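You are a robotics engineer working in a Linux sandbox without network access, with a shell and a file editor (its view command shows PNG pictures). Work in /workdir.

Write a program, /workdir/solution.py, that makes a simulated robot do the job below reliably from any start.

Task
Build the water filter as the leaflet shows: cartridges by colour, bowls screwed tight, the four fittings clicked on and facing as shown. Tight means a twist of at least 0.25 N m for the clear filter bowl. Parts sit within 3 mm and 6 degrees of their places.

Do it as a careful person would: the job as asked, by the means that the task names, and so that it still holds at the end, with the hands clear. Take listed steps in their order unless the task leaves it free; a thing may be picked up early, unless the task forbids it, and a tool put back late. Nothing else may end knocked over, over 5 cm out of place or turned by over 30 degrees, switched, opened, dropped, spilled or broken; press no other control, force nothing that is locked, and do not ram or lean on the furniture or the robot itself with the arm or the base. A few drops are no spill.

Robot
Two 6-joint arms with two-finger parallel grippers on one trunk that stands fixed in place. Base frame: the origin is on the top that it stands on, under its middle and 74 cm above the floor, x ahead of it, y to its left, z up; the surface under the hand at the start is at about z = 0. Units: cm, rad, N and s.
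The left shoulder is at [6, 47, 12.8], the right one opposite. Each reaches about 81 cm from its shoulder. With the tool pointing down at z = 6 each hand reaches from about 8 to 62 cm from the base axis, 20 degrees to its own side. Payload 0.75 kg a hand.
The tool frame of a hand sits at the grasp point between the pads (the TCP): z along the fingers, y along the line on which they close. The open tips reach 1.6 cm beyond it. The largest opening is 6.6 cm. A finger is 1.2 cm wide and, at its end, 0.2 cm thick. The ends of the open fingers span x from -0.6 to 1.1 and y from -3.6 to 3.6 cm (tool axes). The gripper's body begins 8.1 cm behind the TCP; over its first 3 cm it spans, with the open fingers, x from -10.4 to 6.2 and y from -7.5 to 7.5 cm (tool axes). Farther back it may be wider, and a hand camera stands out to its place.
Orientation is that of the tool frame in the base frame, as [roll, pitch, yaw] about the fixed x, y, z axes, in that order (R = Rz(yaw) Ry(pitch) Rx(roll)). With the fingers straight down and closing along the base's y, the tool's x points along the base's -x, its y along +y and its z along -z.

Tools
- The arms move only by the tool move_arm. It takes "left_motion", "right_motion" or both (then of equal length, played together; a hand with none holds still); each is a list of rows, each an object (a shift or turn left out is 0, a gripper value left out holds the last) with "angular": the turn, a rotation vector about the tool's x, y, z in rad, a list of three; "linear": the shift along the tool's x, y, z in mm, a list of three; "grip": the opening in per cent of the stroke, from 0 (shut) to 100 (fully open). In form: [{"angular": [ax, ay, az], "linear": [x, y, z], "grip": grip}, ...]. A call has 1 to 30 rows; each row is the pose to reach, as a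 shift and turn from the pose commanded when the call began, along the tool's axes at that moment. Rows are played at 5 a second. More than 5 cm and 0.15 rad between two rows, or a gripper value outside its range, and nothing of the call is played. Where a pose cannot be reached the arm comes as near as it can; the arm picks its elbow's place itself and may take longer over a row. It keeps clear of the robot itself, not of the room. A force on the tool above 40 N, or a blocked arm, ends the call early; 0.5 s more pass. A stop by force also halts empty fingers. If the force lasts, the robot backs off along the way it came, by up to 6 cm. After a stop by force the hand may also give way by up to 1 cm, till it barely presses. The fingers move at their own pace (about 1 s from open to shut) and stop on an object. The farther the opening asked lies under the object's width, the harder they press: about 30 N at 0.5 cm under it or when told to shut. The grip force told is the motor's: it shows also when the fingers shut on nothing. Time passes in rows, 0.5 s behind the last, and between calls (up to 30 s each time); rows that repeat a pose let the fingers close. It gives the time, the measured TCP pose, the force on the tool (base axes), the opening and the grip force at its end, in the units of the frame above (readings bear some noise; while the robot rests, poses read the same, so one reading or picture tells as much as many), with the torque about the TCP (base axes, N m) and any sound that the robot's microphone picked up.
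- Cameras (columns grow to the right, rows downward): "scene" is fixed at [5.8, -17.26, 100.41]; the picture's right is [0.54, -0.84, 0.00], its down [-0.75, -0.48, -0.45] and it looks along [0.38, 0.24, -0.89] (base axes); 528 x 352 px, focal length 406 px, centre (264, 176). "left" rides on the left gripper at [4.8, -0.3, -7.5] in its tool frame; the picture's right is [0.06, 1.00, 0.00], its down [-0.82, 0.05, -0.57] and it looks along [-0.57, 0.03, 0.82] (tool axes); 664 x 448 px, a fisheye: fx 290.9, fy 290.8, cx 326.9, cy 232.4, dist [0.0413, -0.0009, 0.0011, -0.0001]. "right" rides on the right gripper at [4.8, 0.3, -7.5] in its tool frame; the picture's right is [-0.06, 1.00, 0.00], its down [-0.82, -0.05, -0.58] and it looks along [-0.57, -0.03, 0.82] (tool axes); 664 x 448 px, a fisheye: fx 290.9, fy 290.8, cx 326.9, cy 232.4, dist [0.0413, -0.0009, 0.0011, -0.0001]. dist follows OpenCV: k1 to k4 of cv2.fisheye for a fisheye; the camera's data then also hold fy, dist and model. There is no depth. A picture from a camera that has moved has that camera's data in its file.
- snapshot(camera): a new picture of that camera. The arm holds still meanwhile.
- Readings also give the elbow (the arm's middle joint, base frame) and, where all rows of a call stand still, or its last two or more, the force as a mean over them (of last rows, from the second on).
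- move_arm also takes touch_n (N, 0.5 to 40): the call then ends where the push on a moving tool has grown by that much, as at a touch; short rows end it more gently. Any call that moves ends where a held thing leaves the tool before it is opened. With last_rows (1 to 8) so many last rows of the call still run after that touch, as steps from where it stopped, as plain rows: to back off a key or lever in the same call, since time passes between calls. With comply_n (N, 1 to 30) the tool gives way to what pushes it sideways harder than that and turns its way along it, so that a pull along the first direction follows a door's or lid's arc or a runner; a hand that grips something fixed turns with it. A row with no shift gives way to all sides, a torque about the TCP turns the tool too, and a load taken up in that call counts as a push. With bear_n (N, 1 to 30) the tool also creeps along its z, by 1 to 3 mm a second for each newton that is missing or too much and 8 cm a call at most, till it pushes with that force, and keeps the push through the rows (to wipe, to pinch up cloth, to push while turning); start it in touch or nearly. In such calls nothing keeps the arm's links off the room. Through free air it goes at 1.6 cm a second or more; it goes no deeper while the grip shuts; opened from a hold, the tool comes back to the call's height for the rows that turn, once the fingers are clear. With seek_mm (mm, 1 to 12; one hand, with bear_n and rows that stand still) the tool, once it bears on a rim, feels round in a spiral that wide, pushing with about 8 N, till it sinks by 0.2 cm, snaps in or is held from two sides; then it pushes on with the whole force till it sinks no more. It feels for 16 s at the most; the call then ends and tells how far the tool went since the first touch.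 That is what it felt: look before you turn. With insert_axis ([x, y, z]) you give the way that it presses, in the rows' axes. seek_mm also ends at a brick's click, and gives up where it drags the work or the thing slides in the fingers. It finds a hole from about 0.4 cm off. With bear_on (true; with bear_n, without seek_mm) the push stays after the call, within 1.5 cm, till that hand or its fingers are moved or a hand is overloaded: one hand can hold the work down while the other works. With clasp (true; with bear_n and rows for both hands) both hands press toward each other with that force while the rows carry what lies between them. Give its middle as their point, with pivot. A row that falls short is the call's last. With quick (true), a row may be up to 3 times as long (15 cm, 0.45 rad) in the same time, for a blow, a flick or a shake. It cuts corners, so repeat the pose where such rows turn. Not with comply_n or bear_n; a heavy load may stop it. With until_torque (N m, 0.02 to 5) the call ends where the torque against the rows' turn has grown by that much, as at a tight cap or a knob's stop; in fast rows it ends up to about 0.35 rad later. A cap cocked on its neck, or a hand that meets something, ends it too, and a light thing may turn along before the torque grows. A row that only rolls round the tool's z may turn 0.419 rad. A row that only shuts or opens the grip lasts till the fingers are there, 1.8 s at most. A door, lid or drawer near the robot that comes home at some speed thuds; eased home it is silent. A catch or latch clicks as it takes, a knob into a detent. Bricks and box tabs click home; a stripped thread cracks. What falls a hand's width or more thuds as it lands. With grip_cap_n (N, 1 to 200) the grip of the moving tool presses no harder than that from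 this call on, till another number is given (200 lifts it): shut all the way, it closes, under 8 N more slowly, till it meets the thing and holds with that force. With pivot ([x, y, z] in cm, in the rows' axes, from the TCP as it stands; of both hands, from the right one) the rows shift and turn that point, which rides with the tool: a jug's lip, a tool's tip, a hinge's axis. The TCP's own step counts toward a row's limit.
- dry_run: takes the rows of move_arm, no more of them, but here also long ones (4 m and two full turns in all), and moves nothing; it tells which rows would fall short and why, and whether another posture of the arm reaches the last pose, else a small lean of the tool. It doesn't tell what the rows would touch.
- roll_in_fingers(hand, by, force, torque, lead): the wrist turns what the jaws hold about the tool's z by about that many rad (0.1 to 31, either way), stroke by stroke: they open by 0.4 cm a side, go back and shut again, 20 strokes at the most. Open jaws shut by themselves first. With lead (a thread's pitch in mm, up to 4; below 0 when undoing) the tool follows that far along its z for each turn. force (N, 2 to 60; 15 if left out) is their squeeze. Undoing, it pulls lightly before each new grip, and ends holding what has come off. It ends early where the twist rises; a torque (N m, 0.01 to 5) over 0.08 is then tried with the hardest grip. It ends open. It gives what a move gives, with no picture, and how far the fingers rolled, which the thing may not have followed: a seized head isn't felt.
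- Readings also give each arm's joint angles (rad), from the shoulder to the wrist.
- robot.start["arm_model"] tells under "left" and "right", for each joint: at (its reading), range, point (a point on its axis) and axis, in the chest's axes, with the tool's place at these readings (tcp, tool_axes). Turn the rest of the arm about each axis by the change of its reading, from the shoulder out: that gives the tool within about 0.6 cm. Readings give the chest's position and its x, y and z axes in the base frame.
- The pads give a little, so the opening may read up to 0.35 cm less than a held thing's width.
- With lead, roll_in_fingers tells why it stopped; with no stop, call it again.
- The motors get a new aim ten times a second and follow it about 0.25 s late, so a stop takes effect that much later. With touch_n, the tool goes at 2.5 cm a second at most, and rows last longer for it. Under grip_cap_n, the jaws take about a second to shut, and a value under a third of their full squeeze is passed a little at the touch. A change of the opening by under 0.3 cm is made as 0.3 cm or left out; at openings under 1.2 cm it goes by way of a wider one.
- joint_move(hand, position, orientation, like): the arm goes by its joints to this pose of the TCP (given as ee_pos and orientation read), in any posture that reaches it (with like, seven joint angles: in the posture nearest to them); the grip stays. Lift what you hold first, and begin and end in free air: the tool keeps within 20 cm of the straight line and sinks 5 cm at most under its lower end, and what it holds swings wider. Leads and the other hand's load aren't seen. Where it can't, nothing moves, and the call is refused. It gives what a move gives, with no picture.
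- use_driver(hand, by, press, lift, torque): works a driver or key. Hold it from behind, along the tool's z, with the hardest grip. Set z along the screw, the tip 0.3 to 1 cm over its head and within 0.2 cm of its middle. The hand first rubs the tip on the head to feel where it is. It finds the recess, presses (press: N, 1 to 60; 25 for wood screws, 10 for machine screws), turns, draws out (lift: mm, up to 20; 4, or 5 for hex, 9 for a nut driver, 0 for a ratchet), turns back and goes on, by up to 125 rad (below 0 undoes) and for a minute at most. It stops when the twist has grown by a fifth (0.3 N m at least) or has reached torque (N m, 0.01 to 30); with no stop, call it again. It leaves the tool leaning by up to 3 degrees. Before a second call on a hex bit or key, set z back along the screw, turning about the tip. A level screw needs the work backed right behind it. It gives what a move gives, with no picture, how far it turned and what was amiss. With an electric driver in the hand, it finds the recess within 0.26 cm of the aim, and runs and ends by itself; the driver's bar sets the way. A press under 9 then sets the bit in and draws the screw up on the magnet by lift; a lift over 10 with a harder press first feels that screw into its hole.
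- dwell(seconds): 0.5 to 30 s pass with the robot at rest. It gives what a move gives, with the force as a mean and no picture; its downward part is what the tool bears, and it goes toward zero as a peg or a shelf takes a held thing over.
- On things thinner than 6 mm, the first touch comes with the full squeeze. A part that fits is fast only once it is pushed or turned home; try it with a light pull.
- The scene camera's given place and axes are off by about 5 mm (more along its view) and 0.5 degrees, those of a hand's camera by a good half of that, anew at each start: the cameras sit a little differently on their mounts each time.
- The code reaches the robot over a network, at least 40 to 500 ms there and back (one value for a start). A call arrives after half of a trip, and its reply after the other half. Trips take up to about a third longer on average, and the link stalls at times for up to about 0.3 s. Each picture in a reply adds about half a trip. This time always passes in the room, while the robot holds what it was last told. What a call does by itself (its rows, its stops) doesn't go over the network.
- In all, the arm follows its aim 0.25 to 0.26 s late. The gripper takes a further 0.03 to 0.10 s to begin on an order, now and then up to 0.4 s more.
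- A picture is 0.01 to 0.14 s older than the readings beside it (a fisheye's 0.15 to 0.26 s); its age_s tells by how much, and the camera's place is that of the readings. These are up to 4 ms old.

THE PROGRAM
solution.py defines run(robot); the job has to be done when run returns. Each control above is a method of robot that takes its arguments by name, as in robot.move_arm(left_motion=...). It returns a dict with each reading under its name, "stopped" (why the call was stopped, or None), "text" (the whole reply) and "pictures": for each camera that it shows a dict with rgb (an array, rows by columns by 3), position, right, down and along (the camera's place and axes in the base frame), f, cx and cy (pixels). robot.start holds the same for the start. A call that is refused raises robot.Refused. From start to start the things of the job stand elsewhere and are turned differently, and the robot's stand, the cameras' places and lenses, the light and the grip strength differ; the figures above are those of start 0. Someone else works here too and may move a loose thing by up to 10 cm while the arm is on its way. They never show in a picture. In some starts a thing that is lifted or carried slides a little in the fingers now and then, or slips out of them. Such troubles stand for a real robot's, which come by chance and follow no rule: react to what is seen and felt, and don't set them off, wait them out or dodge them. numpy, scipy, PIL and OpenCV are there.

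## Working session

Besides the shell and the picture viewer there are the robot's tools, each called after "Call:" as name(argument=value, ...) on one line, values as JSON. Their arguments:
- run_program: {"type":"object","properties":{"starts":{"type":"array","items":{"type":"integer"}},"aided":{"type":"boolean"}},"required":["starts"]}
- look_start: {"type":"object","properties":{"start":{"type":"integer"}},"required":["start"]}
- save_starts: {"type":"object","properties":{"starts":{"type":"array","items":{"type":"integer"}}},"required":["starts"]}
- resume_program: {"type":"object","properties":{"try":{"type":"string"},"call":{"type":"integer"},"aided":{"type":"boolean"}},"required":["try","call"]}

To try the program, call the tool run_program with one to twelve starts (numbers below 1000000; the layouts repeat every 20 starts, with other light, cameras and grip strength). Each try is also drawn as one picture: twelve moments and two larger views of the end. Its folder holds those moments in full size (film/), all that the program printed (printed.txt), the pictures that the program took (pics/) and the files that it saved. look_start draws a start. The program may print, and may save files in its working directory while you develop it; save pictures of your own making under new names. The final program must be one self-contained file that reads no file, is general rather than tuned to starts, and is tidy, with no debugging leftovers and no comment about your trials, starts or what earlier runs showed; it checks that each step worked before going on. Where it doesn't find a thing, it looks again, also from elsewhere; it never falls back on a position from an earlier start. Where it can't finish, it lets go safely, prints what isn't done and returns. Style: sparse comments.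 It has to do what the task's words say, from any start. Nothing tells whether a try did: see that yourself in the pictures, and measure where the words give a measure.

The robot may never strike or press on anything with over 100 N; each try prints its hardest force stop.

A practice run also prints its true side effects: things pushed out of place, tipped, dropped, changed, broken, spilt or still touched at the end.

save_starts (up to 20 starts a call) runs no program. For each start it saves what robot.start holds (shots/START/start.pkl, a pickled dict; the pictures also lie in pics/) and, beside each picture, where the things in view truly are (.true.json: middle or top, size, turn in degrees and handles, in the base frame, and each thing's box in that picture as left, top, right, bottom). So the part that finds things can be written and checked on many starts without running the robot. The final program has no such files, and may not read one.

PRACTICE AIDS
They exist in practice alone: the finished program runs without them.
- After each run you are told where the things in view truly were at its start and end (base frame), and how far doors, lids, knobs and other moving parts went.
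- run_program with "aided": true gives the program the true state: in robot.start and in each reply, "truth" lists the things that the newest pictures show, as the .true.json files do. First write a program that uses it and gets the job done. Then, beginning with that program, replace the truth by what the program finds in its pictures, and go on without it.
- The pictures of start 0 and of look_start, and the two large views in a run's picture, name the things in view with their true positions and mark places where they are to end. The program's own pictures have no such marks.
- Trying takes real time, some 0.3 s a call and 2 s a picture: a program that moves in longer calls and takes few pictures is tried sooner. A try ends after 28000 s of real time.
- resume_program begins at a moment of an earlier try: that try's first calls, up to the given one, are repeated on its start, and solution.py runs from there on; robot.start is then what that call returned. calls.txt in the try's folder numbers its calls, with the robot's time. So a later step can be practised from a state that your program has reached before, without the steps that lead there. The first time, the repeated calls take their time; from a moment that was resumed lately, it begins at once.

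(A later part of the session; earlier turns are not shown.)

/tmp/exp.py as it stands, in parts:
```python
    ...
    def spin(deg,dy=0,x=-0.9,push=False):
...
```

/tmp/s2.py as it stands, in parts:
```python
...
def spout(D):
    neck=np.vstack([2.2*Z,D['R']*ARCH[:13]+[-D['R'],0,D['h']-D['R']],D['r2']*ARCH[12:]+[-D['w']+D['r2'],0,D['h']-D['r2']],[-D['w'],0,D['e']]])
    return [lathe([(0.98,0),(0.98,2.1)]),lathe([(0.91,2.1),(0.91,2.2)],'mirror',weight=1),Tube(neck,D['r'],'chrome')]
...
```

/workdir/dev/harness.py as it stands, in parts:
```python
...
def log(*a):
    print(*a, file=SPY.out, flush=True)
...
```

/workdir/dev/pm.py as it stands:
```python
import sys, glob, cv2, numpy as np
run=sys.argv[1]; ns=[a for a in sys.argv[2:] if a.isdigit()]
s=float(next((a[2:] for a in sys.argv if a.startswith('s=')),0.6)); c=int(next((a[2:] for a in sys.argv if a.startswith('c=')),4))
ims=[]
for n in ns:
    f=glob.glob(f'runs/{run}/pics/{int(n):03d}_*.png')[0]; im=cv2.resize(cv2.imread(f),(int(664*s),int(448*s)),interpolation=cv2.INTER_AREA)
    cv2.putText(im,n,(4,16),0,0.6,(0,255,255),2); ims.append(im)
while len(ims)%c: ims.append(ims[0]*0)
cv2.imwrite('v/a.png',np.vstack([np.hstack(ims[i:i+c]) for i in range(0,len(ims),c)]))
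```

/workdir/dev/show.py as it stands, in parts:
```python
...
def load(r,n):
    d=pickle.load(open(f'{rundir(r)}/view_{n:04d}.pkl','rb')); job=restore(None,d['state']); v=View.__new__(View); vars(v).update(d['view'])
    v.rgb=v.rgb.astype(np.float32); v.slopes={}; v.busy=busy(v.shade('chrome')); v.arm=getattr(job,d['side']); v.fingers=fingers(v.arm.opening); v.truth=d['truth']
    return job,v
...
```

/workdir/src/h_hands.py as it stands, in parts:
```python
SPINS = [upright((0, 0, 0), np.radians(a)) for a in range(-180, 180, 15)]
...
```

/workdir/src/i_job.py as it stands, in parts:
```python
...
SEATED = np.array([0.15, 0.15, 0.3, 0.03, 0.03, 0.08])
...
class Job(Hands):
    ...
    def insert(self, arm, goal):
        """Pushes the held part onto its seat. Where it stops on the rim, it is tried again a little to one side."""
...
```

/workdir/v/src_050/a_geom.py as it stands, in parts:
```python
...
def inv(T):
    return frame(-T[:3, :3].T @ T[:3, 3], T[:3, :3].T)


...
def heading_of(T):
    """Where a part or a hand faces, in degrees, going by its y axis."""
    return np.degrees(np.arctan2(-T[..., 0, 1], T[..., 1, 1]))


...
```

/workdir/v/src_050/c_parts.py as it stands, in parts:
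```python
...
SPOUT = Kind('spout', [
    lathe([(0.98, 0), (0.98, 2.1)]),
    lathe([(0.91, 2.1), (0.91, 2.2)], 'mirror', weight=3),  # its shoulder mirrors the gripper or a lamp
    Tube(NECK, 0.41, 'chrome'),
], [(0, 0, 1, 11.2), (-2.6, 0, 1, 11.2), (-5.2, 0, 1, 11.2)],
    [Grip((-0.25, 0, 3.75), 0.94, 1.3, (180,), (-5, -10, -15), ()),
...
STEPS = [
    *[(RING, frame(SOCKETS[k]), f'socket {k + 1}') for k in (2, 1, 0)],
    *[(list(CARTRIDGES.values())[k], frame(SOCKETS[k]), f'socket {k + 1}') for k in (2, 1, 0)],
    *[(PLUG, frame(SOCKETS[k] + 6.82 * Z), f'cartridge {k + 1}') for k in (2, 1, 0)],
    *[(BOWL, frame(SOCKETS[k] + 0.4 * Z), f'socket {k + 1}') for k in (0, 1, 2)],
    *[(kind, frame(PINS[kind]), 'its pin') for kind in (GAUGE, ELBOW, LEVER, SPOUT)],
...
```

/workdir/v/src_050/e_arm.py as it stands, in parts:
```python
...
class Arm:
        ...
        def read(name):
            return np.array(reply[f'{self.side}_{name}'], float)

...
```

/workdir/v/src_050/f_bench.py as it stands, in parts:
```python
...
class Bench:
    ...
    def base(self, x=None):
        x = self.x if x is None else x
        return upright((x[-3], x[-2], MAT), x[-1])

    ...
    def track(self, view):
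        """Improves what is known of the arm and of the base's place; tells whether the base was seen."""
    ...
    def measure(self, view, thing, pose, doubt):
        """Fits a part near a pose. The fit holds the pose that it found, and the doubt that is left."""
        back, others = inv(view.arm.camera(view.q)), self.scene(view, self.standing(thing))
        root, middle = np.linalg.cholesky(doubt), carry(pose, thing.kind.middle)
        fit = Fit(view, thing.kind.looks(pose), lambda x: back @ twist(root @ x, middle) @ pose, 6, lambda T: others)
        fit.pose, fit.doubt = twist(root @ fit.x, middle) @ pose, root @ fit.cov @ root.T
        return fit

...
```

```bash
cd /workdir; sed -n '/^223 pick/,$p' runs/052_start20/log.txt | cut -c1-200 | grep -v "sightings" | awk '/^  # 26[0-9]|^  # 27[0-9]|travel|inspect/ {next} {print}' | head -90; ls runs/052_start20/pics/*.png | xargs -n1 basename | tail -28 | tr '\n' ' '
```

```text
223 pick (spout[ 35.94 -20.35   2.05]t92h46 <44.4 right g21 lean 50 side 90 lift 0.07 to h-150 l50 goal [ -4.41 -11.6    2.6 ]t0h120>) -> None
223 PLACE spout[ 35.94 -20.35   2.05]t92h46 right [ -4.41 -11.6    2.6 ]t0h120
  # 224 [3.9s 541] move_arm 11  [31.0, -20.5, 17.82] F [1.9, 2.4, -1.0] T [0.02, 0.02, 0.02] o 0.89 32.8  
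  # 225 [8.4s 547] move_arm 30  [33.29, -16.47, 19.97] F [-5.0, -5.6, -1.1] T [-0.18, 0.07, -0.18] o 0.89 33.0  
  # 226 [8.8s 554] move_arm 30  [34.71, -14.43, 12.73] F [1.9, 0.3, -0.7] T [0.06, 0.05, 0.06] o 0.89 33.4  
226 offset (right [ -4.41 -11.6    2.6 ]t0h120) -> [ 0.03 -0.19  4.06]
  # 227 [2.1s 556] move_arm 4  [34.7, -14.51, 12.86] F [2.6, 0.5, -0.3] T [0.21, 0.1, 0.19] o 0.89 32.6  
  # 228 [0.9s 556] snapshot right 60
      fit 228 base 0.64 116 |x|=0.9 [-0.2  -0.84 -0.27  0.03  0.2   0.14]
      fit 228 base 0.64 117 |x|=0.6 [-0.02 -0.07 -0.54  0.1  -0.09 -0.21]
   held [ 35.72 -14.53   7.76]t1h121 hold [-3.05  0.    3.87] lean 50.1 truth None
  # 229 [1.3s 557] joint_move 0 {'hand': 'right'} [34.63, -14.32, 12.76] F [-2.5, -4.0, 1.0] T [-0.19, -0.13, -0.23] o 0.89 33.4  
  # 230 [1.0s 558] joint_move 0 {'hand': 'right'} [34.54, -14.27, 12.69] F [-0.5, -0.4, -2.0] T [0.17, 0.08, 0.28] o 0.89 33.3  
230 settle ([ 34.85 -14.79  12.62]t130h-149 0.10 [-3.05  0.    3.87]) -> True
  # 231 [2.1s 560] move_arm 5  [34.57, -14.39, 12.03] F [-0.8, 1.3, -1.1] T [-0.1, -0.04, -0.16] o 0.89 33.0  
231 offset (right [ -4.41 -11.6    2.6 ]t0h120) -> [-0.12 -0.17  3.35]
  # 232 [2.2s 561] move_arm 5  [34.69, -14.3, 11.56] F [1.4, 4.1, -0.3] T [-0.13, -0.05, -0.2] o 0.89 33.2  
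232 offset (right [ -4.41 -11.6    2.6 ]t0h120) -> [ 0.05 -0.04  2.92]
  # 233 [2.0s 563] move_arm 5  [34.53, -14.42, 10.59] F [-0.9, -2.1, -2.8] T [0.04, 0.02, 0.15] o 0.89 33.2  
233 offset (right [ -4.41 -11.6    2.6 ]t0h120) -> [-0.16 -0.18  1.96]
  # 234 [2.3s 565] move_arm 5  [34.66, -14.3, 10.09] F [-0.1, 0.8, -1.2] T [-0.02, -0.01, -0.1] o 0.89 33.2  
234 offset (right [ -4.41 -11.6    2.6 ]t0h120) -> [ 0.03 -0.02  1.5 ]
234 offset (right [ -4.41 -11.6    2.6 ]t0h120) -> [ 0.03 -0.02  1.5 ]
  # 235 [2.0s 566] move_arm 4  [34.66, -14.27, 10.72] F [0.2, 0.4, -1.9] T [-0.04, -0.04, -0.09] o 0.89 33.6  
235 sound (right [ -4.41 -11.6    2.6 ]t0h120) -> None
  # 236 [0.9s 566] snapshot right 61
      fit 236 base 0.61 121 |x|=0.7 [-0.1   0.52  0.41  0.06  0.11  0.1 ]
      fit 236 base 0.61 122 |x|=0.6 [-0.    0.03  0.56  0.01 -0.   -0.08]
   held [ 35.76 -14.19   5.73]t0h121 hold [-3.05  0.    3.87] lean 50.1 truth None
236 offset (right [ -4.41 -11.6    2.6 ]t0h120) -> [0.05 0.07 2.13]
  # 237 [1.4s 567] joint_move 0 {'hand': 'right'} [34.64, -14.33, 10.65] F [1.6, 4.1, 0.2] T [-0.14, -0.1, -0.26] o 0.89 33.3  
  # 238 [1.0s 568] joint_move 0 {'hand': 'right'} [34.57, -14.4, 10.57] F [-0.7, 2.2, -0.7] T [-0.16, -0.03, -0.23] o 0.89 33.1  
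238 settle ([ 34.85 -14.78  10.42]t130h-149 0.05 [-3.05  0.    3.87]) -> True
238 align (right [ -4.41 -11.6    2.6 ]t0h120 2.00 0.05) -> None
  # 239 [4.5s 570] move_arm 7  [34.67, -14.3, 9.61] F [1.1, 4.1, -1.3] T [-0.08, -0.12, -0.17] o 0.89 33.2  
239 offset (right [ -4.41 -11.6    2.6 ]t0h120) -> [0.09 0.05 1.08]
  # 240 [0.9s 570] snapshot right 62
      fit 240 base 0.61 125 |x|=0.4 [-0.04  0.33  0.09  0.04  0.06  0.2 ]
      fit 240 base 0.62 127 |x|=0.2 [ 0.    0.01  0.18  0.02 -0.   -0.04]
   held [ 35.83 -14.15   4.68]t0h121 hold [-3.05  0.    3.87] lean 50.1 truth None
240 offset (right [ -4.41 -11.6    2.6 ]t0h120) -> [0.12 0.1  1.08]
  # 241 [13.3s 574] move_arm 13  [34.58, -14.45, 8.66] F [0.4, 1.1, -3.0] T [-0.04, -0.08, -0.02] o 0.89 32.7  
241 press ([ 34.85 -14.78   8.77]t130h-149 3) -> True
  # 242 [1.2s 574] snapshot right 63
      fit 242 base 0.63 135 |x|=0.4 [ 0.16  0.23  0.1  -0.22  0.15 -0.17]
      fit 242 base 0.63 133 |x|=0.4 [ 0.01  0.01  0.17 -0.12  0.27 -0.16]
   held [ 35.7  -14.34   3.71]t0h121 hold [-3.05  0.    3.87] lean 50.1 truth None
242 offset (right [ -4.41 -11.6    2.6 ]t0h120) -> [-0.02 -0.08  0.11]
242 offset (right [ -4.41 -11.6    2.6 ]t0h120) -> [-0.02 -0.08  0.11]
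242 insert (right [ -4.41 -11.6    2.6 ]t0h120) -> None
  # 243 [5.9s 576] move_arm 3 {'grip_cap_n': 200} [34.58, -14.44, 8.68] F [0.6, 0.9, -1.8] T [-0.01, -0.01, 0.0] o 2.48 0.0  
243 release (right) -> spout[ 35.7  -14.34   3.71]t0h121
  # 244 [3.7s 578] move_arm 8  [32.75, -15.52, 10.89] F [2.7, 2.0, 0.1] T [0.08, 0.14, 0.14] o 2.48 0.1  
  # 245 [2.9s 582] move_arm 14  [32.83, -15.62, 17.64] F [-0.6, -2.7, -4.0] T [0.2, -0.05, 0.21] o 2.48 0.1  
245 leave (right spout[ 35.7  -14.34   3.71]t0h121) -> None
  # 246 [0.7s 582] snapshot right 64
      fit 246 base 0.82 146 |x|=0.8 [-0.5   0.55  0.21 -0.05  0.06  0.28]
      fit 246 spout 0.47 68 |x|=1.5 [-1.02  1.04  0.02 -0.    0.32  0.33]
246 REVIEW spout [0.25 0.16 0.02] tilt 0.6 yaw 1.5 truth None base [39.86 -2.55  1.26] [('water filter base', [40.4, -2.5, 3.3], -89.0, 0)]
246 advance (spout[ 35.44 -14.12   3.62]t1h123 [ -4.41 -11.6    2.6 ]t0h-0) -> False
  # 247 [1.2s 583] move_arm 4  [32.88, -15.56, 18.78] F [1.6, 0.7, -1.8] T [0.22, -0.03, 0.19] o 2.77 0.1  
  # 248 [3.7s 589] move_arm 23  [36.59, -14.76, 17.58] F [-2.9, -4.7, -4.2] T [0.27, -0.18, -0.03] o 2.77 0.0  
  # 249 [0.8s 589] snapshot right 65
      fit 249 base 0.99 72 |x|=0.5 [ 0.05 -0.53 -0.04 -0.05 -0.06  0.01]
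249 settle ([ 36.26 -15.12  17.38]t175h123 0.15 [0.45 0.   1.51]) -> True
  # 250 [1.9s 591] move_arm 8  [36.61, -14.74, 14.75] F [-0.9, -1.5, -2.6] T [0.24, -0.14, -0.01] o 2.77 0.1  
  # 251 [0.7s 591] snapshot right 66
      fit 251 base 1.00 60 |x|=0.9 [ 0.6  -0.65 -0.13 -0.06 -0.14  0.05]
  # 252 [0.8s 592] joint_move 0 {'hand': 'right'} [36.61, -14.72, 14.34] F [1.4, 1.5, 4.2] T [-0.26, 0.24, 0.04] o 2.77 0.0  
  # 253 [0.6s 593] joint_move 0 {'hand': 'right'} [36.64, -14.75, 14.33] F [-0.1, 0.1, -1.5] T [0.22, -0.13, 0.02] o 2.77 0.0  
253 settle ([ 36.25 -15.13  14.17]t175h123 0.06 [0.45 0.   1.51]) -> True
  # 254 [1.3s 595] move_arm 3 {'grip_cap_n': 200} [36.6, -14.72, 14.34] F [0.6, 0.2, -0.6] T [0.09, -0.11, -0.01] o 0.0 26.0  
254 touch (spout[ 35.44 -14.12   3.62]t1h123 [ -3.57 -12.96  11.25] 0 -1.02) -> (right fn)
!! 254 swivel: Trouble the fingers missed the spout
  # 255 [1.0s 596] move_arm 3 {'grip_cap_n': 200} [36.64, -14.75, 14.36] F [0.5, 0.4, -2.6] T [0.24, -0.1, 0.04] o 1.18 0.0  
  # 256 [1.2s 598] move_arm 6  [36.58, -14.77, 17.71] F [2.8, 3.5, 0.4] T [-0.15, 0.02, -0.03] o 1.18 0.0  
256 free_hands () -> None
  # 257 [4.4s 604] move_arm 30  [32.86, -15.53, 17.78] F [7.8, 10.5, 2.5] T [-0.2, 0.08, 0.06] o 6.59 0.0  
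  # 258 [0.8s 606] move_arm 3  [32.89, -15.58, 17.72] F [1.9, 1.0, 0.1] T [-0.11, 0.15, 0.02] o 6.59 0.0  
  # 259 [0.7s 606] snapshot right 67
      fit 259 base 0.81 143 |x|=0.4 [-0.3   0.01  0.23 -0.07  0.09 -0.12]
      fit 259 spout 0.44 73 |x|=1.0 [ 0.09  0.19 -0.45 -0.47 -0.66  0.05]
      fit 259 fingers 0.00 0 |x|=0.0 [ 0.01  0.    0.   -0.   -0.    0.01]
      fit 259 fingers 0.00 0 |x|=0.0 [ 0.  0. -0.  0. -0. -0.]
      fit 259 fingers 0.00 0 |x|=0.1 [-0.02  0.11 -0.02  0.01 -0.   -0.02]
      fit 259 fingers 0.02 3 |x|=2.6 [ 0.61 -2.42  0.51 -0.09 -0.03 -0.13]
      fit 259 fingers 0.02 3 |x|=2.8 [ 0.58 -2.64  0.53 -0.1  -0.04 -0.2 ]
      fit 259 fingers 0.00 0 |x|=0.1 [-0.    0.06 -0.01  0.    0.01  0.06]
      fit 259 fingers 0.04 6 |x|=3.1 [ 0.12  2.77  0.17  0.04  0.04 -1.46]
      fit 259 fingers 0.06 8 |x|=2.6 [-0.01  2.24  0.14  0.08  0.05 -1.34]
251_right.png 257_right.png 263_right.png 271_right.png 275_right.png 277_right.png 282_right.png 285_right.png 287_right.png 295_right.png 298_right.png 300_right.png 302_right.png 304_right.png 307_right.png 309_right.png 311_right.png 313_right.png 316_right.png 318_right.png 321_left.png 325_right.png 328_left.png 331_right.png 336_right.png 338_right.png 348_right.png 353_scene.png 
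```

```bash
cd /workdir; python3 dev/pm.py 052_start20 251 257 263 271 277 282 285 287 295 298 331 336 338 348 s=0.55 c=4; ls runs/052_start20/pics/*.png | wc -l
```

```text
88
```

View /workdir/v/a.png

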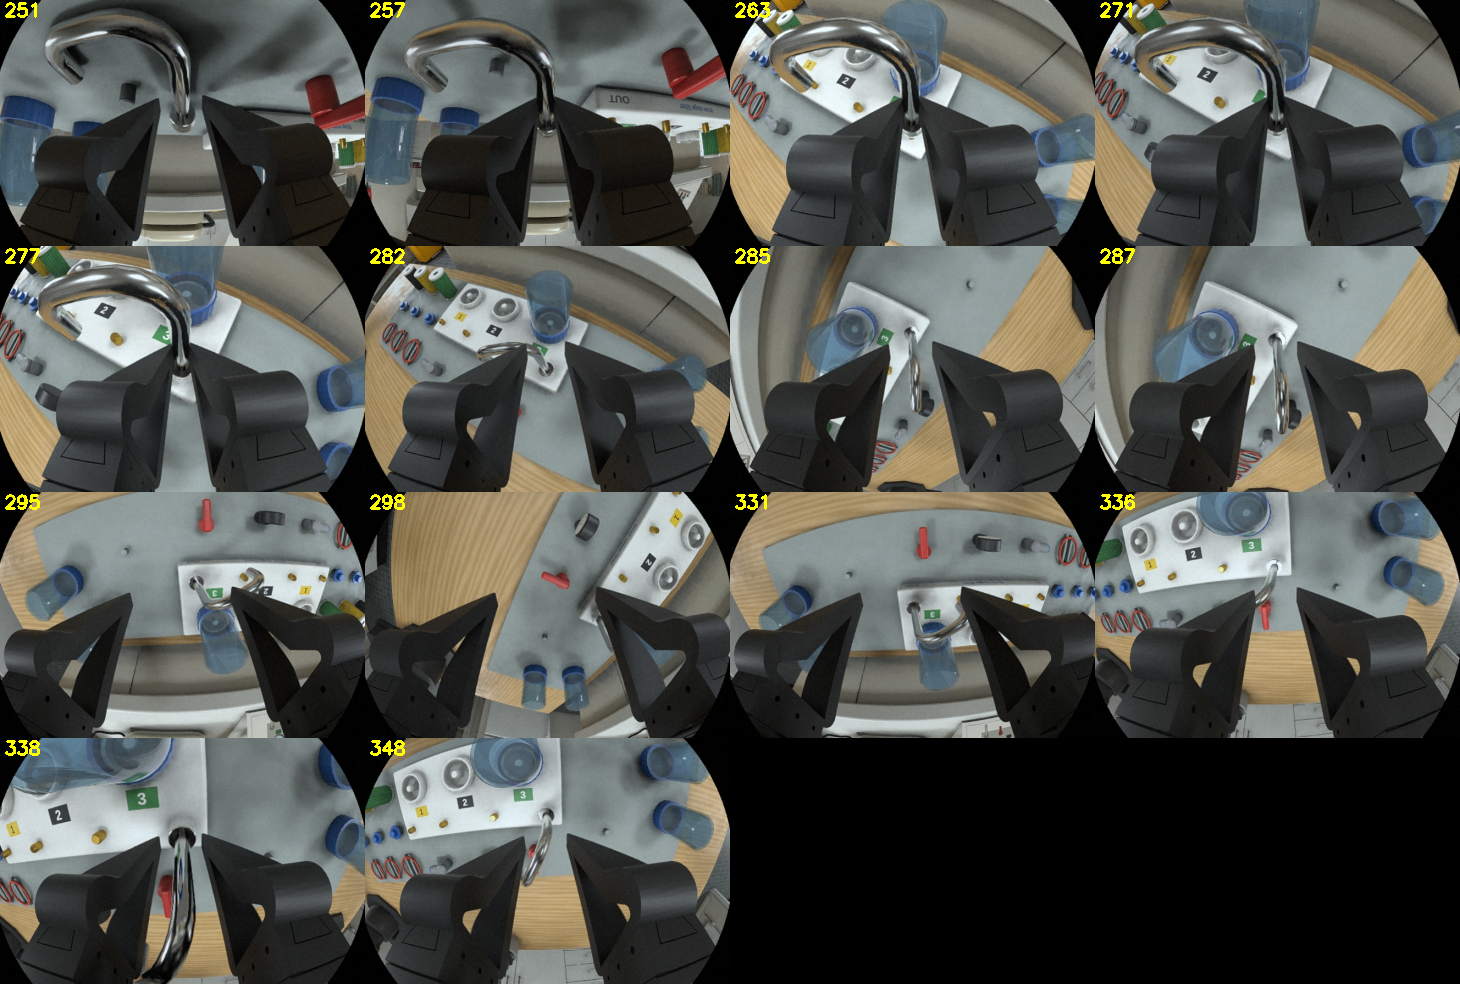

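```bash
cd /workdir; sed -n 125,260p src/f_bench.py; echo; grep -h -B1 "REVIEW spout" runs/049_*/log.txt runs/052_*/log.txt | grep "fit" | awk '{printf "%s/%s ", $4,$5}'; echo; grep -h -A1 "sightings" runs/052_start{20,6}/log.txt | cut -c1-330 | tail -32
```

```text
    def measure(self, view, thing, pose, doubt):
        """Fits a part near a pose. The fit holds the pose that it found, and the doubt that is left."""
        back, others = inv(view.arm.camera(view.q)), self.scene(view, self.standing(thing))
        root, middle = np.linalg.cholesky(doubt), carry(pose, thing.kind.middle)
        fit = Fit(view, thing.kind.looks(pose), lambda x: back @ twist(root @ x, middle) @ pose, 6, lambda T: others)
        fit.pose, fit.doubt = twist(root @ fit.x, middle) @ pose, root @ fit.cov @ root.T
        return fit

    def see(self, view, thing, slack, poses=None):
        """Looks for a part where it was, or at the best of some poses; tells whether it is there."""
        doubt = thing.doubt + np.diag(np.r_[slack, slack, 0.08, 0.004, 0.004, 0.01] ** 2)
        fit = max((self.measure(view, thing, pose, doubt) for pose in poses or [thing.pose]), key=lambda f: f.share * f.count)
        seen = fit.share > thing.kind.clarity and fit.count > 20
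        if seen:
            thing.pose, thing.doubt = fit.pose, fit.doubt
        return seen

    def see_held(self, view):
        """Measures how the part sits in the fingers; tells whether it was seen."""
        arm = view.arm
        pieces, others = arm.grasp.pieces or arm.held.kind.sidelong, self.scene(view, self.standing())[:-1]
        fits = []
        for spread in (0.25, 0.8):
            play = spread * arm.grasp.play
            fit = Fit(view, pieces, lambda x: inv(arm.mount) @ twist(x * play) @ arm.hold, 6, lambda T: others)
            fits.append((fit.share - 0.1 * len(fits), fit.count, twist(fit.x * play) @ arm.hold))
            if fit.share > 0.7 and fit.count > 15:
                break
        share, count, hold = max(fits, key=SCORE)
        seen = share > 0.5 and count > 15
        if seen:
            arm.hold = hold
        return seen

    def search(self, view, thing, cells, spread, most=8):
        """The best fits of a part in the cells of a level grid, leaving out those on other parts."""
        kind, camera = thing.kind, view.arm.camera(view.q)
        taken = np.array([carry(T, k.middle) for k, T in self.standing(thing)])

        def vacant(pose):
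            middle = carry(pose, kind.middle)
            return lengths(taken - middle).min() > 1.8 and middle[2] > self.dropped(middle)[2] - 1.0

        found = scan(view, camera, kind.looks(cells[0]), cells, 5.0, self.scene(view, [])[:1])
        poses = [pose for score, pose in found[:5 * most] if score > 0.25 and vacant(pose)]
        fits = [self.measure(view, thing, pose, np.diag(spread ** 2)) for pose in poses[:most]]
        return sorted((f for f in fits if f.share > kind.clarity - 0.05 and f.count > 20 and vacant(f.pose)), key=merit, reverse=True)

    def dropped(self, points):
        """The spots on the mat or on the base's slab under some points."""
        local = np.abs(carry(inv(self.base()), points))
        return points * [1, 1, 0] + Z * (MAT + SLAB * ((local[..., :1] < 6.4) & (local[..., 1:2] < 13.8)))

    def grid(self, middle, radius):
        spots = np.array([[x, y, 0] for x in range(-35, 36, 5) for y in range(-35, 36, 5)])
        return spots[lengths(spots) < radius] + [*middle[:2], MAT]

    def sightings(self, view, thing, poses, spot):
        """Fits of a lost part at some poses, and standing or lying round a spot, each with its odds."""
        kind, spots = thing.kind, self.dropped(self.grid(spot, 13))

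        def near(spread):
            fits = [self.measure(view, thing, T, np.diag(spread ** 2)) for T in poses]
            return sorted((f for f in fits if f.share > kind.clarity and f.count > 20), key=merit)[-1:]

        standing = [upright(p, self.x[-1]) @ kind.rest for p in spots]
        lying = [kind.laid(R, p) for p in spots for R in kind.falls()]
        likely = near(LIKELY) + self.search(view, thing, standing, STANDING)[:1]
        fallen = near(FALLEN) + self.search(view, thing, lying, FALLEN * (0.55 if kind is SPOUT else 1), 16)[:2]
        return [(fit, 1.08) for fit in likely] + [(fit, 1.04) for fit in fallen]

    def identify(self, views, thing, sightings):
        """Settles with two pictures which sighting is right, or if the part leans on something; gives its last fit."""
        kind = thing.kind

        def confirmed(fit, odds):
            fits = [fit]
            for view in 2 * (views[::-1] if fit.edges.view is views[0] else views):
                fits.append(self.measure(view, thing, fits[-1].pose, 1.7 * fits[-1].doubt + np.diag(UNSTEADY ** 2)))
            return odds * sum(map(merit, fits[-2:])), min(f.share for f in fits[-2:]), fits[-1]

        options = [confirmed(*sighting) for sighting in sightings]
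        if kind is not SPOUT:
            spot = self.dropped(carry(max(options, key=SCORE)[2].pose, kind.middle))
            cells = [kind.laid(R, spot) for R in Rotation.random(1000 if kind.faces else 150, random_state=0).as_matrix()]
            options += [confirmed(fit, 1) for view in views for fit in self.search(view, thing, cells, 1.3 * FALLEN, 20)[:3]]
        worth, share, fit = max(options, key=SCORE)
        return fit if worth > 6 and share > kind.clarity + 0.1 else None

    def missing(self, kind):
        return KIT[kind] - sum(t.kind is kind for t in self.things)

    def collect(self, views):
        """Looks all over some pictures for the parts of the kit that haven't been found; the clearest sightings count."""
        for kind in filter(self.missing, KIT):
            fits = []
            for view in views:
                spots = self.grid(view.arm.camera(view.q)[:3, 3], 33)
                cells = [upright(p, self.x[-1]) @ kind.rest for p in spots[self.room(spots, self.posts()) > -1.5]]
                fits += [f for f in self.search(view, Thing(kind, frame(), STANDING), cells, STANDING)
                         if f.share > kind.clarity + 0.11 and f.count > 25]
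            for fit in sorted(fits, key=merit, reverse=True):
                if self.missing(kind) and self.room(fit.pose[None, :3, 3], self.posts())[0] > 1.2:
                    self.things.append(Thing(kind, fit.pose, 0.5 * STANDING))
                    stand = posts_of(kind.stand, upright((*fit.pose[:2, 3], MAT), self.x[-1]))
                    self.stands = np.vstack([self.stands, stand])

0.82/114 0.72/99 0.79/110 0.66/94 0.80/113 0.70/90 0.77/105 0.62/88 0.67/91 0.60/86 0.68/95 0.54/73 0.62/86 0.63/86 0.64/84 0.59/79 0.56/77 0.62/85 0.69/90 0.58/78 0.63/86 0.66/94 0.50/66 0.60/84 0.81/112 0.69/101 0.64/88 0.57/71 0.61/85 0.55/81 0.46/59 0.69/96 0.47/68 0.46/68 0.59/75 0.63/79 0.68/92 0.70/98 0.67/85 0.73/103 0.64/79 0.50/68 0.62/85 0.66/83 0.56/71 0.70/98 0.63/90 0.76/100 0.71/99 
   sightings [(1.08, np.float64(0.43), 53, '[ 32.65 -10.68   1.13]t6h1'), (1.04, np.float64(0.57), 36, '[ 46.01 -10.98   4.67]t91h-109'), (1.04, np.float64(0.57), 31, '[46.06 -3.17  4.84]t92h119'), (1.08, np.float64(0.49), 80, '[ 35.56 -14.21   3.6 ]t2h109'), (1.04, np.float64(0.6), 84, '[ 35.59 -13.82   4.79]t8h13'), (1.04, np.
      fit 265 spout 0.00 0 |x|=0.0 [0. 0. 0. 0. 0. 0.]
--
   sightings [(1.08, np.float64(0.48), 79, '[ 35.72 -14.07   3.73]t6h-5'), (1.04, np.float64(0.62), 78, '[ 35.74 -14.14   3.77]t6h122'), (1.08, np.float64(0.41), 49, '[ 32.87 -10.01   1.09]t6h0'), (1.04, np.float64(0.45), 53, '[ 33.27 -12.     4.46]t89h-142')]
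      fit 269 spout 0.28 44 |x|=1.1 [ 0.94 -0.37  0.44 -0.01 -0.32 -0.05]
--
   sightings [(1.08, np.float64(0.46), 69, '[ 35.72 -14.12   3.65]t1h120'), (1.08, np.float64(0.55), 46, '[ 28.51 -12.24   1.1 ]t6h-2'), (1.04, np.float64(0.6), 71, '[ 36.94 -14.42   3.05]t18h113'), (1.04, np.float64(0.49), 36, '[35.33 -6.67  4.93]t94h128'), (1.04, np.float64(0.5), 25, '[35.32 -3.43  4.83]t94h-129'), (1.08, np.f
      fit 273 spout 0.37 56 |x|=1.1 [ 0.17  0.5   0.48 -0.22 -0.68  0.42]
--
   sightings [(1.08, np.float64(0.59), 67, '[ 35.69 -14.22   3.6 ]t1h1'), (1.08, np.float64(0.43), 69, '[41.5  -7.9   3.81]t6h6'), (1.04, np.float64(0.55), 61, '[ 35.71 -14.25   3.52]t1h0'), (1.04, np.float64(0.69), 33, '[44.89 14.81  4.  ]t90h-87'), (1.04, np.float64(0.58), 46, '[46.94  5.63  3.71]t86h-48'), (1.08, np.float64(0
      fit 279 spout 0.34 52 |x|=0.8 [-0.41  0.48  0.31 -0.22 -0.06  0.42]
--
   sightings [(1.08, np.float64(0.93), 26, '[ 35.49 -14.31   3.61]t0h1'), (1.08, np.float64(0.61), 40, '[42.96 12.08  1.07]t6h1'), (1.04, np.float64(0.93), 26, '[ 35.56 -14.25   3.65]t2h1'), (1.04, np.float64(0.49), 42, '[46.99 12.41  2.02]t93h1'), (1.04, np.float64(0.49), 40, '[45.76 -2.69  4.54]t91h-102'), (1.08, np.float64(0.
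      fit 285 spout 0.45 77 |x|=2.4 [-0.64  1.33 -0.75 -1.61 -0.49 -0.55]
--
   sightings [(1.08, np.float64(0.55), 35, '[ 35.47 -14.43   3.78]t1h1'), (1.08, np.float64(0.44), 24, '[43.92 14.5   1.13]t6h3'), (1.04, np.float64(0.74), 53, '[ 35.74 -14.86   3.61]t10h2'), (1.04, np.float64(0.41), 21, '[44.    6.06  4.71]t93h-57'), (1.08, np.float64(0.6), 55, '[ 35.76 -14.36   3.59]t5h5'), (1.08, np.float64(0
      fit 291 spout 0.63 59 |x|=1.7 [-0.15  0.16  0.47  1.6  -0.16  0.41]
--
   sightings [(1.08, np.float64(0.43), 40, '[ 26.63 -15.03   1.12]t6h13'), (1.04, np.float64(0.49), 26, '[ 34.88 -11.63   3.12]t6h4'), (1.04, np.float64(0.59), 85, '[ 31.7  -18.04   1.5 ]t90h-40'), (1.04, np.float64(0.4), 59, '[ 22.21 -29.     2.19]t94h-135'), (1.08, np.float64(0.47), 26, '[ 34.88 -11.84   3.68]t6h-4'), (1.04, n
      fit 160 spout 0.18 27 |x|=1.0 [ 0.86 -0.41  0.21  0.05 -0.14 -0.12]
--
   sightings [(1.08, np.float64(0.47), 67, '[ 35.64 -11.28   3.73]t1h2'), (1.08, np.float64(0.63), 46, '[28.7  -9.23  1.14]t6h-4'), (1.04, np.float64(0.57), 110, '[ 34.91 -11.56   5.06]t11h-105'), (1.08, np.float64(0.67), 31, '[27.96 -2.12  1.14]t6h2'), (1.04, np.float64(0.54), 72, '[ 35.85 -10.89   3.29]t9h-73')]
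      fit 204 spout 0.34 50 |x|=0.5 [-0.07 -0.13  0.28  0.13 -0.38 -0.06]
--
   sightings [(1.08, np.float64(0.46), 70, '[ 35.88 -11.28   3.82]t6h-8'), (1.04, np.float64(0.66), 97, '[ 35.86 -11.54   4.37]t9h-85'), (1.04, np.float64(0.41), 28, '[ 48.23 -15.41   5.29]t96h26'), (1.08, np.float64(0.5), 73, '[ 35.75 -11.37   3.87]t1h2'), (1.08, np.float64(0.6), 43, '[28.63 -9.27  1.1 ]t6h-7'), (1.04, np.float
      fit 208 spout 0.42 38 |x|=1.5 [ 0.62  0.23 -0.05 -0.03 -0.08 -1.29]
--
   sightings [(1.08, np.float64(0.46), 42, '[ 36.01 -11.45   3.66]t2h-0'), (1.08, np.float64(0.55), 29, '[34.81 -4.38  3.68]t6h-0'), (1.04, np.float64(0.49), 72, '[ 36.79 -11.3    3.39]t14h-91'), (1.04, np.float64(0.49), 31, '[ 36.17 -11.91   4.42]t89h-114'), (1.08, np.float64(0.47), 22, '[ 44.25 -13.75   1.06]t6h10'), (1.04, np
      fit 212 spout 0.46 76 |x|=2.1 [-1.7  -0.1  -0.71  0.31 -0.86 -0.  ]
--
   sightings [(1.08, np.float64(0.5), 73, '[ 35.58 -11.36   3.87]t0h2'), (1.08, np.float64(0.44), 39, '[41.65 -5.88  3.7 ]t6h-5'), (1.04, np.float64(0.52), 92, '[ 35.68 -11.41   3.93]t3h-82'), (1.04, np.float64(0.67), 43, '[46.12 -8.85  4.81]t91h-100'), (1.04, np.float64(0.53), 25, '[50.83 -9.3   4.77]t94h-82'), (1.08, np.float6
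      fit 216 spout 0.24 18 |x|=2.2 [-0.24  1.23  0.46 -1.46 -0.19  0.86]
```

```bash
cd /workdir; grep -n "def merit" -A4 src/*.py; cat > /tmp/spin.py <<'E'
import sys; sys.path.insert(0,'/workdir/dev')
from show import *
import re
from multiprocessing import Pool
def one(a):
    r,n,line=a
    try: job,v=load(r,n)
    except Exception as e: return f'{r} {n} {e}'
    thing=[t for t in job.things if t.kind is SPOUT][0]; seat=STEPS[15][1]
    job.track(v) if 0 else None
    doubt=np.diag(SEATED**2)+np.diag(np.r_[0.05,0.05,0.08,0.004,0.004,0.01]**2); t0=time.time()
    F=[job.measure(v,thing,job.base()@seat@S,doubt) for S in SPINS]
    F.sort(key=lambda f:-f.share*f.count)
    return f'{r} {n} '+' '.join(f'{heading_of(inv(job.base())@f.pose):5.0f}:{f.share:.2f}/{f.share*f.count:3.0f}' for f in F[:5])+f' | {line} {time.time()-t0:.1f}s'
A=[]
for f in sorted(glob.glob('runs/052_*/log.txt')+glob.glob('runs/049_*/log.txt')):
    for l in open(f):
        m=re.match(r'(\d+) REVIEW spout.*(yaw \S+)',l) or re.match(r'!! (\d+) advance: Trouble the spout is (not seen)',l)
        if m: A.append((f.split('/')[1],int(m[1]),m[2]))
print(*Pool(2).map(one,A,1),sep='\n')
E
time timeout 280 python3 /tmp/spin.py
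```

```text
src/f_bench.py:31:def merit(fit):
src/f_bench.py-32-    return fit.share ** 2 * np.sqrt(fit.count)
src/f_bench.py-33-
src/f_bench.py-34-
src/f_bench.py-35-def posts_of(posts, T):
049_start20 163     0:0.79/ 87    62:0.69/ 50    31:0.62/ 48   -14:0.57/ 46    46:0.64/ 44 | yaw 0.3 3.5s
049_start20 175     1:0.71/ 69     0:0.70/ 67   -16:0.57/ 47   -31:0.53/ 37  -104:0.52/ 35 | yaw 0.1 2.4s
049_start21 167     1:0.81/ 92     1:0.79/ 87   -13:0.59/ 48    47:0.67/ 47    32:0.60/ 45 | yaw 1.3 2.8s
049_start21 179     2:0.70/ 68     1:0.66/ 62    74:0.63/ 42   -13:0.51/ 37    29:0.51/ 36 | yaw 1.1 3.0s
049_start22 168     2:0.80/ 91     3:0.77/ 82   -12:0.58/ 46    47:0.65/ 46    62:0.67/ 46 | yaw 2.2 3.0s
049_start22 182     1:0.68/ 61     1:0.68/ 61   -32:0.59/ 37   -88:0.57/ 37   -13:0.51/ 36 | yaw 0.8 2.3s
049_start22 195     0:0.77/ 80     1:0.77/ 80   -30:0.60/ 46   -13:0.58/ 46   -75:0.66/ 44 | yaw 0.4 2.6s
049_start23 163     3:0.66/ 63     2:0.62/ 57   -93:0.49/ 32   -31:0.50/ 32   -62:0.53/ 30 | yaw 2.0 3.3s
049_start23 177     1:0.71/ 66     1:0.68/ 62   -63:0.51/ 31  -123:0.51/ 31    31:0.48/ 28 | yaw 1.0 2.4s
049_start23 191     1:0.62/ 55     2:0.62/ 55  -102:0.50/ 33    44:0.53/ 32  -150:0.53/ 31 | yaw 1.4 3.9s
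049_start24 173     6:0.68/ 64     6:0.65/ 59   -30:0.46/ 24   -45:0.45/ 22  -170:0.50/ 22 | yaw 5.9 2.4s
049_start24 187     1:0.64/ 56     1:0.54/ 39   -93:0.48/ 29   -49:0.44/ 21   -17:0.38/ 20 | yaw 1.3 2.6s
049_start24 200     2:0.67/ 64     2:0.63/ 56  -103:0.47/ 29   -29:0.46/ 27   -61:0.49/ 26 | yaw 1.6 3.1s
049_start25 163    -6:0.62/ 54    -7:0.61/ 50   -93:0.56/ 40    30:0.53/ 33   -33:0.49/ 32 | yaw -6.1 2.4s
049_start25 177    -1:0.61/ 50    -0:0.44/ 26   -92:0.43/ 23  -108:0.43/ 21  -148:0.44/ 20 | yaw -1.0 3.4s
049_start25 190    -1:0.60/ 51    -2:0.61/ 50   -92:0.55/ 39   -14:0.46/ 30   -61:0.52/ 30 | yaw -1.6 3.4s
049_start26 231    19:0.73/ 77    21:0.68/ 69    61:0.58/ 37    47:0.52/ 32   -15:0.48/ 30 | not seen 2.7s
049_start26 271     2:0.57/ 46     1:0.56/ 43   -61:0.49/ 24    61:0.46/ 21  -154:0.45/ 21 | yaw 1.1 2.8s
049_start26 283     0:0.64/ 56     1:0.55/ 43   -74:0.48/ 26  -153:0.49/ 25    44:0.45/ 24 | yaw 0.3 2.9s
049_start27 170   -11:0.66/ 59   -12:0.61/ 51    30:0.56/ 35  -165:0.57/ 33   -78:0.54/ 31 | yaw -11.4 3.2s
049_start27 184    -0:0.60/ 48    -0:0.59/ 47  -151:0.49/ 24   -61:0.43/ 23    31:0.44/ 23 | yaw -0.5 2.7s
049_start27 197    -1:0.64/ 55    -1:0.62/ 52   -92:0.48/ 29  -160:0.52/ 27   -46:0.46/ 27 | yaw -1.0 3.2s
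049_start35 234     2:0.66/ 62    31:0.53/ 34   -92:0.49/ 33   -30:0.50/ 32     3:0.48/ 32 | yaw 1.9 2.6s
049_start35 249     1:0.60/ 44     0:0.50/ 33   -18:0.42/ 24    30:0.45/ 23  -137:0.46/ 23 | yaw 0.2 2.8s
049_start35 262     0:0.63/ 56    -0:0.59/ 48   -92:0.49/ 32   -45:0.47/ 25    59:0.48/ 25 | yaw -0.2 2.5s
049_start39 243     1:0.78/ 85    30:0.61/ 48  -106:0.59/ 47    13:0.56/ 47    46:0.64/ 45 | yaw 1.0 3.3s
049_start39 255    -0:0.70/ 71    -0:0.70/ 69   -91:0.62/ 44   -29:0.58/ 44    29:0.54/ 40 | yaw -0.3 3.3s
052_start0 232   117:0.66/ 61   110:0.64/ 55   -32:0.69/ 51    73:0.70/ 49   -16:0.66/ 48 | yaw -3.4 4.2s
052_start0 253    -0:0.58/ 42   -91:0.51/ 34    -0:0.48/ 29  -137:0.46/ 21   -30:0.42/ 21 | yaw -0.2 2.0s
052_start0 265    -0:0.63/ 58    -1:0.63/ 56   -14:0.44/ 29  -103:0.46/ 28   -91:0.45/ 27 | yaw -0.6 1.7s
052_start2 238  -143:0.60/ 53    90:0.63/ 48   105:0.60/ 46   154:0.56/ 46   121:0.55/ 45 | yaw -0.1 2.7s
052_start2 256     2:0.51/ 33     4:0.46/ 27   -85:0.38/ 18   -91:0.39/ 18    66:0.38/ 15 | yaw 2.0 3.0s
052_start2 268     5:0.70/ 70     5:0.68/ 64    45:0.52/ 30   -29:0.48/ 29    29:0.46/ 28 | yaw 4.8 2.9s
052_start20 246  -140:0.54/ 44   135:0.50/ 38   150:0.49/ 37   108:0.51/ 36   -60:0.53/ 34 | yaw 1.5 3.1s
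052_start20 307   -29:0.72/ 67   -27:0.68/ 63   -68:0.61/ 42   -95:0.55/ 39    48:0.59/ 38 | yaw 0.3 2.6s
052_start21 189   126:0.72/ 64  -139:0.60/ 53   151:0.55/ 49  -163:0.57/ 48   136:0.55/ 47 | yaw 2.0 4.1s
052_start21 206    -0:0.66/ 54     1:0.66/ 52   -91:0.60/ 45   -48:0.58/ 36   -81:0.51/ 29 | yaw -0.0 1.6s
052_start21 218    -1:0.68/ 62    -0:0.62/ 54    59:0.63/ 41    29:0.55/ 40   -13:0.52/ 39 | yaw -0.7 2.3s
052_start22 193   -49:0.67/ 61   -54:0.62/ 51  -180:0.53/ 37   -76:0.52/ 35   -29:0.50/ 34 | yaw 0.4 2.4s
052_start22 205    -1:0.67/ 57     0:0.65/ 54   -14:0.56/ 39  -105:0.56/ 38    45:0.61/ 36 | yaw -1.0 4.4s
052_start22 218    -2:0.72/ 74    -1:0.70/ 68   -91:0.61/ 47    30:0.58/ 45  -104:0.58/ 45 | yaw -1.7 1.8s
052_start4 278   -96:0.64/ 51   -21:0.47/ 25    -0:0.54/ 23  -125:0.43/ 21  -144:0.41/ 18 | yaw -6.1 2.3s
052_start4 292     1:0.53/ 37     0:0.53/ 37   -91:0.41/ 22   -89:0.41/ 21   -18:0.34/ 16 | yaw 0.3 3.2s
052_start4 306     0:0.65/ 61    -0:0.63/ 55   -13:0.50/ 36    59:0.53/ 32    71:0.51/ 28 | yaw -0.0 3.3s
052_start5 206  -159:0.65/ 60  -145:0.62/ 57   105:0.65/ 54   118:0.61/ 50    90:0.66/ 49 | yaw 0.2 3.4s
052_start5 222    -1:0.61/ 46     1:0.60/ 42   -90:0.59/ 38  -138:0.55/ 29  -151:0.54/ 26 | yaw -1.2 2.8s
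052_start5 236    -4:0.69/ 67   -13:0.54/ 42  -105:0.53/ 38   -74:0.59/ 34   -91:0.53/ 33 | yaw -3.8 2.4s
052_start6 199    -1:0.61/ 29   179:0.46/ 20  -178:0.42/ 14   -59:0.30/ 12   -19:0.32/ 11 | not seen 3.9s
052_start6 252     3:0.63/ 57     3:0.62/ 55   -92:0.57/ 43    79:0.54/ 33    31:0.53/ 33 | yaw 2.8 2.4s
052_start6 266    -1:0.76/ 76   -91:0.61/ 48    31:0.60/ 42    46:0.62/ 42    62:0.60/ 41 | yaw -0.8 2.8s
052_start6 281    -1:0.71/ 70   -29:0.56/ 41     0:0.51/ 38   -13:0.48/ 33   -92:0.50/ 32 | yaw -0.6 2.7s
real	1m15.115s
user	2m27.939s
sys	0m0.395s
```

```bash
cd /workdir; python3 - <<'E'
s=open('/tmp/spin.py').read()
i=s.index('A=[]')
open('/tmp/spin2.py','w').write(s[:i]+'''A=[('052_start20',249,'true -60'),('052_start20',295,'true -60 std'),('052_start0',235,'117'),('052_start2',241,'120'),('052_start4',281,'-96'),('052_start5',209,'105'),('052_start21',192,'122'),('052_start22',196,'-50'),('052_start6',219,'-70'),('052_start6',255,'3'),('052_start4',295,'0'),('052_start2',258,'2'),('052_start5',224,'-1'),('052_start0',255,'0')]
print(*Pool(2).map(one,A,1),sep='\\n')
''')
E
timeout 200 python3 /tmp/spin2.py
```

```text
052_start20 249   -58:0.76/ 83   -58:0.72/ 73   -93:0.59/ 49  -138:0.64/ 48  -108:0.59/ 47 | true -60 3.4s
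052_start20 295   -43:0.62/ 40   -59:0.55/ 32    -9:0.46/ 29  -105:0.45/ 26    64:0.49/ 26 | true -60 std 2.9s
052_start0 235   168:0.49/ 34    29:0.52/ 33  -147:0.55/ 33   157:0.48/ 32   -91:0.46/ 30 | 117 2.8s
052_start2 241   -45:0.43/ 27  -177:0.42/ 25  -119:0.46/ 25  -165:0.46/ 25    46:0.43/ 24 | 120 2.6s
052_start4 281   -92:0.87/102   -91:0.87/100   -93:0.81/ 85  -166:0.69/ 58   178:0.65/ 58 | -96 3.2s
052_start5 209   169:0.54/ 39   -91:0.51/ 38   155:0.50/ 34   138:0.47/ 30   -18:0.50/ 28 | 105 3.1s
052_start21 192  -118:0.57/ 37   -92:0.52/ 36   169:0.50/ 36  -162:0.54/ 34    43:0.52/ 32 | 122 3.4s
052_start22 196   -48:0.74/ 73   -51:0.73/ 70   -14:0.66/ 47     3:0.63/ 44   -91:0.59/ 40 | -50 3.0s
052_start6 219   -66:0.80/ 79   -69:0.77/ 73   -47:0.71/ 50     3:0.74/ 42  -153:0.59/ 39 | -70 2.3s
052_start6 255     3:0.70/ 64     3:0.68/ 63   -32:0.54/ 33   -91:0.49/ 32    47:0.53/ 30 | 3 3.5s
052_start4 295     1:0.63/ 58     1:0.62/ 56   -13:0.46/ 32   -92:0.49/ 31  -161:0.55/ 29 | 0 3.2s
052_start2 258     4:0.50/ 37     2:0.48/ 34   -12:0.42/ 24   -92:0.40/ 20    32:0.38/ 19 | 2 3.3s
052_start5 224    -1:0.67/ 63   -91:0.56/ 36    30:0.48/ 31   -17:0.44/ 29   -76:0.51/ 27 | -1 3.3s
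052_start0 255     1:0.69/ 67     1:0.64/ 56    46:0.55/ 34    77:0.54/ 34   -32:0.50/ 34 | 0 2.5s
```

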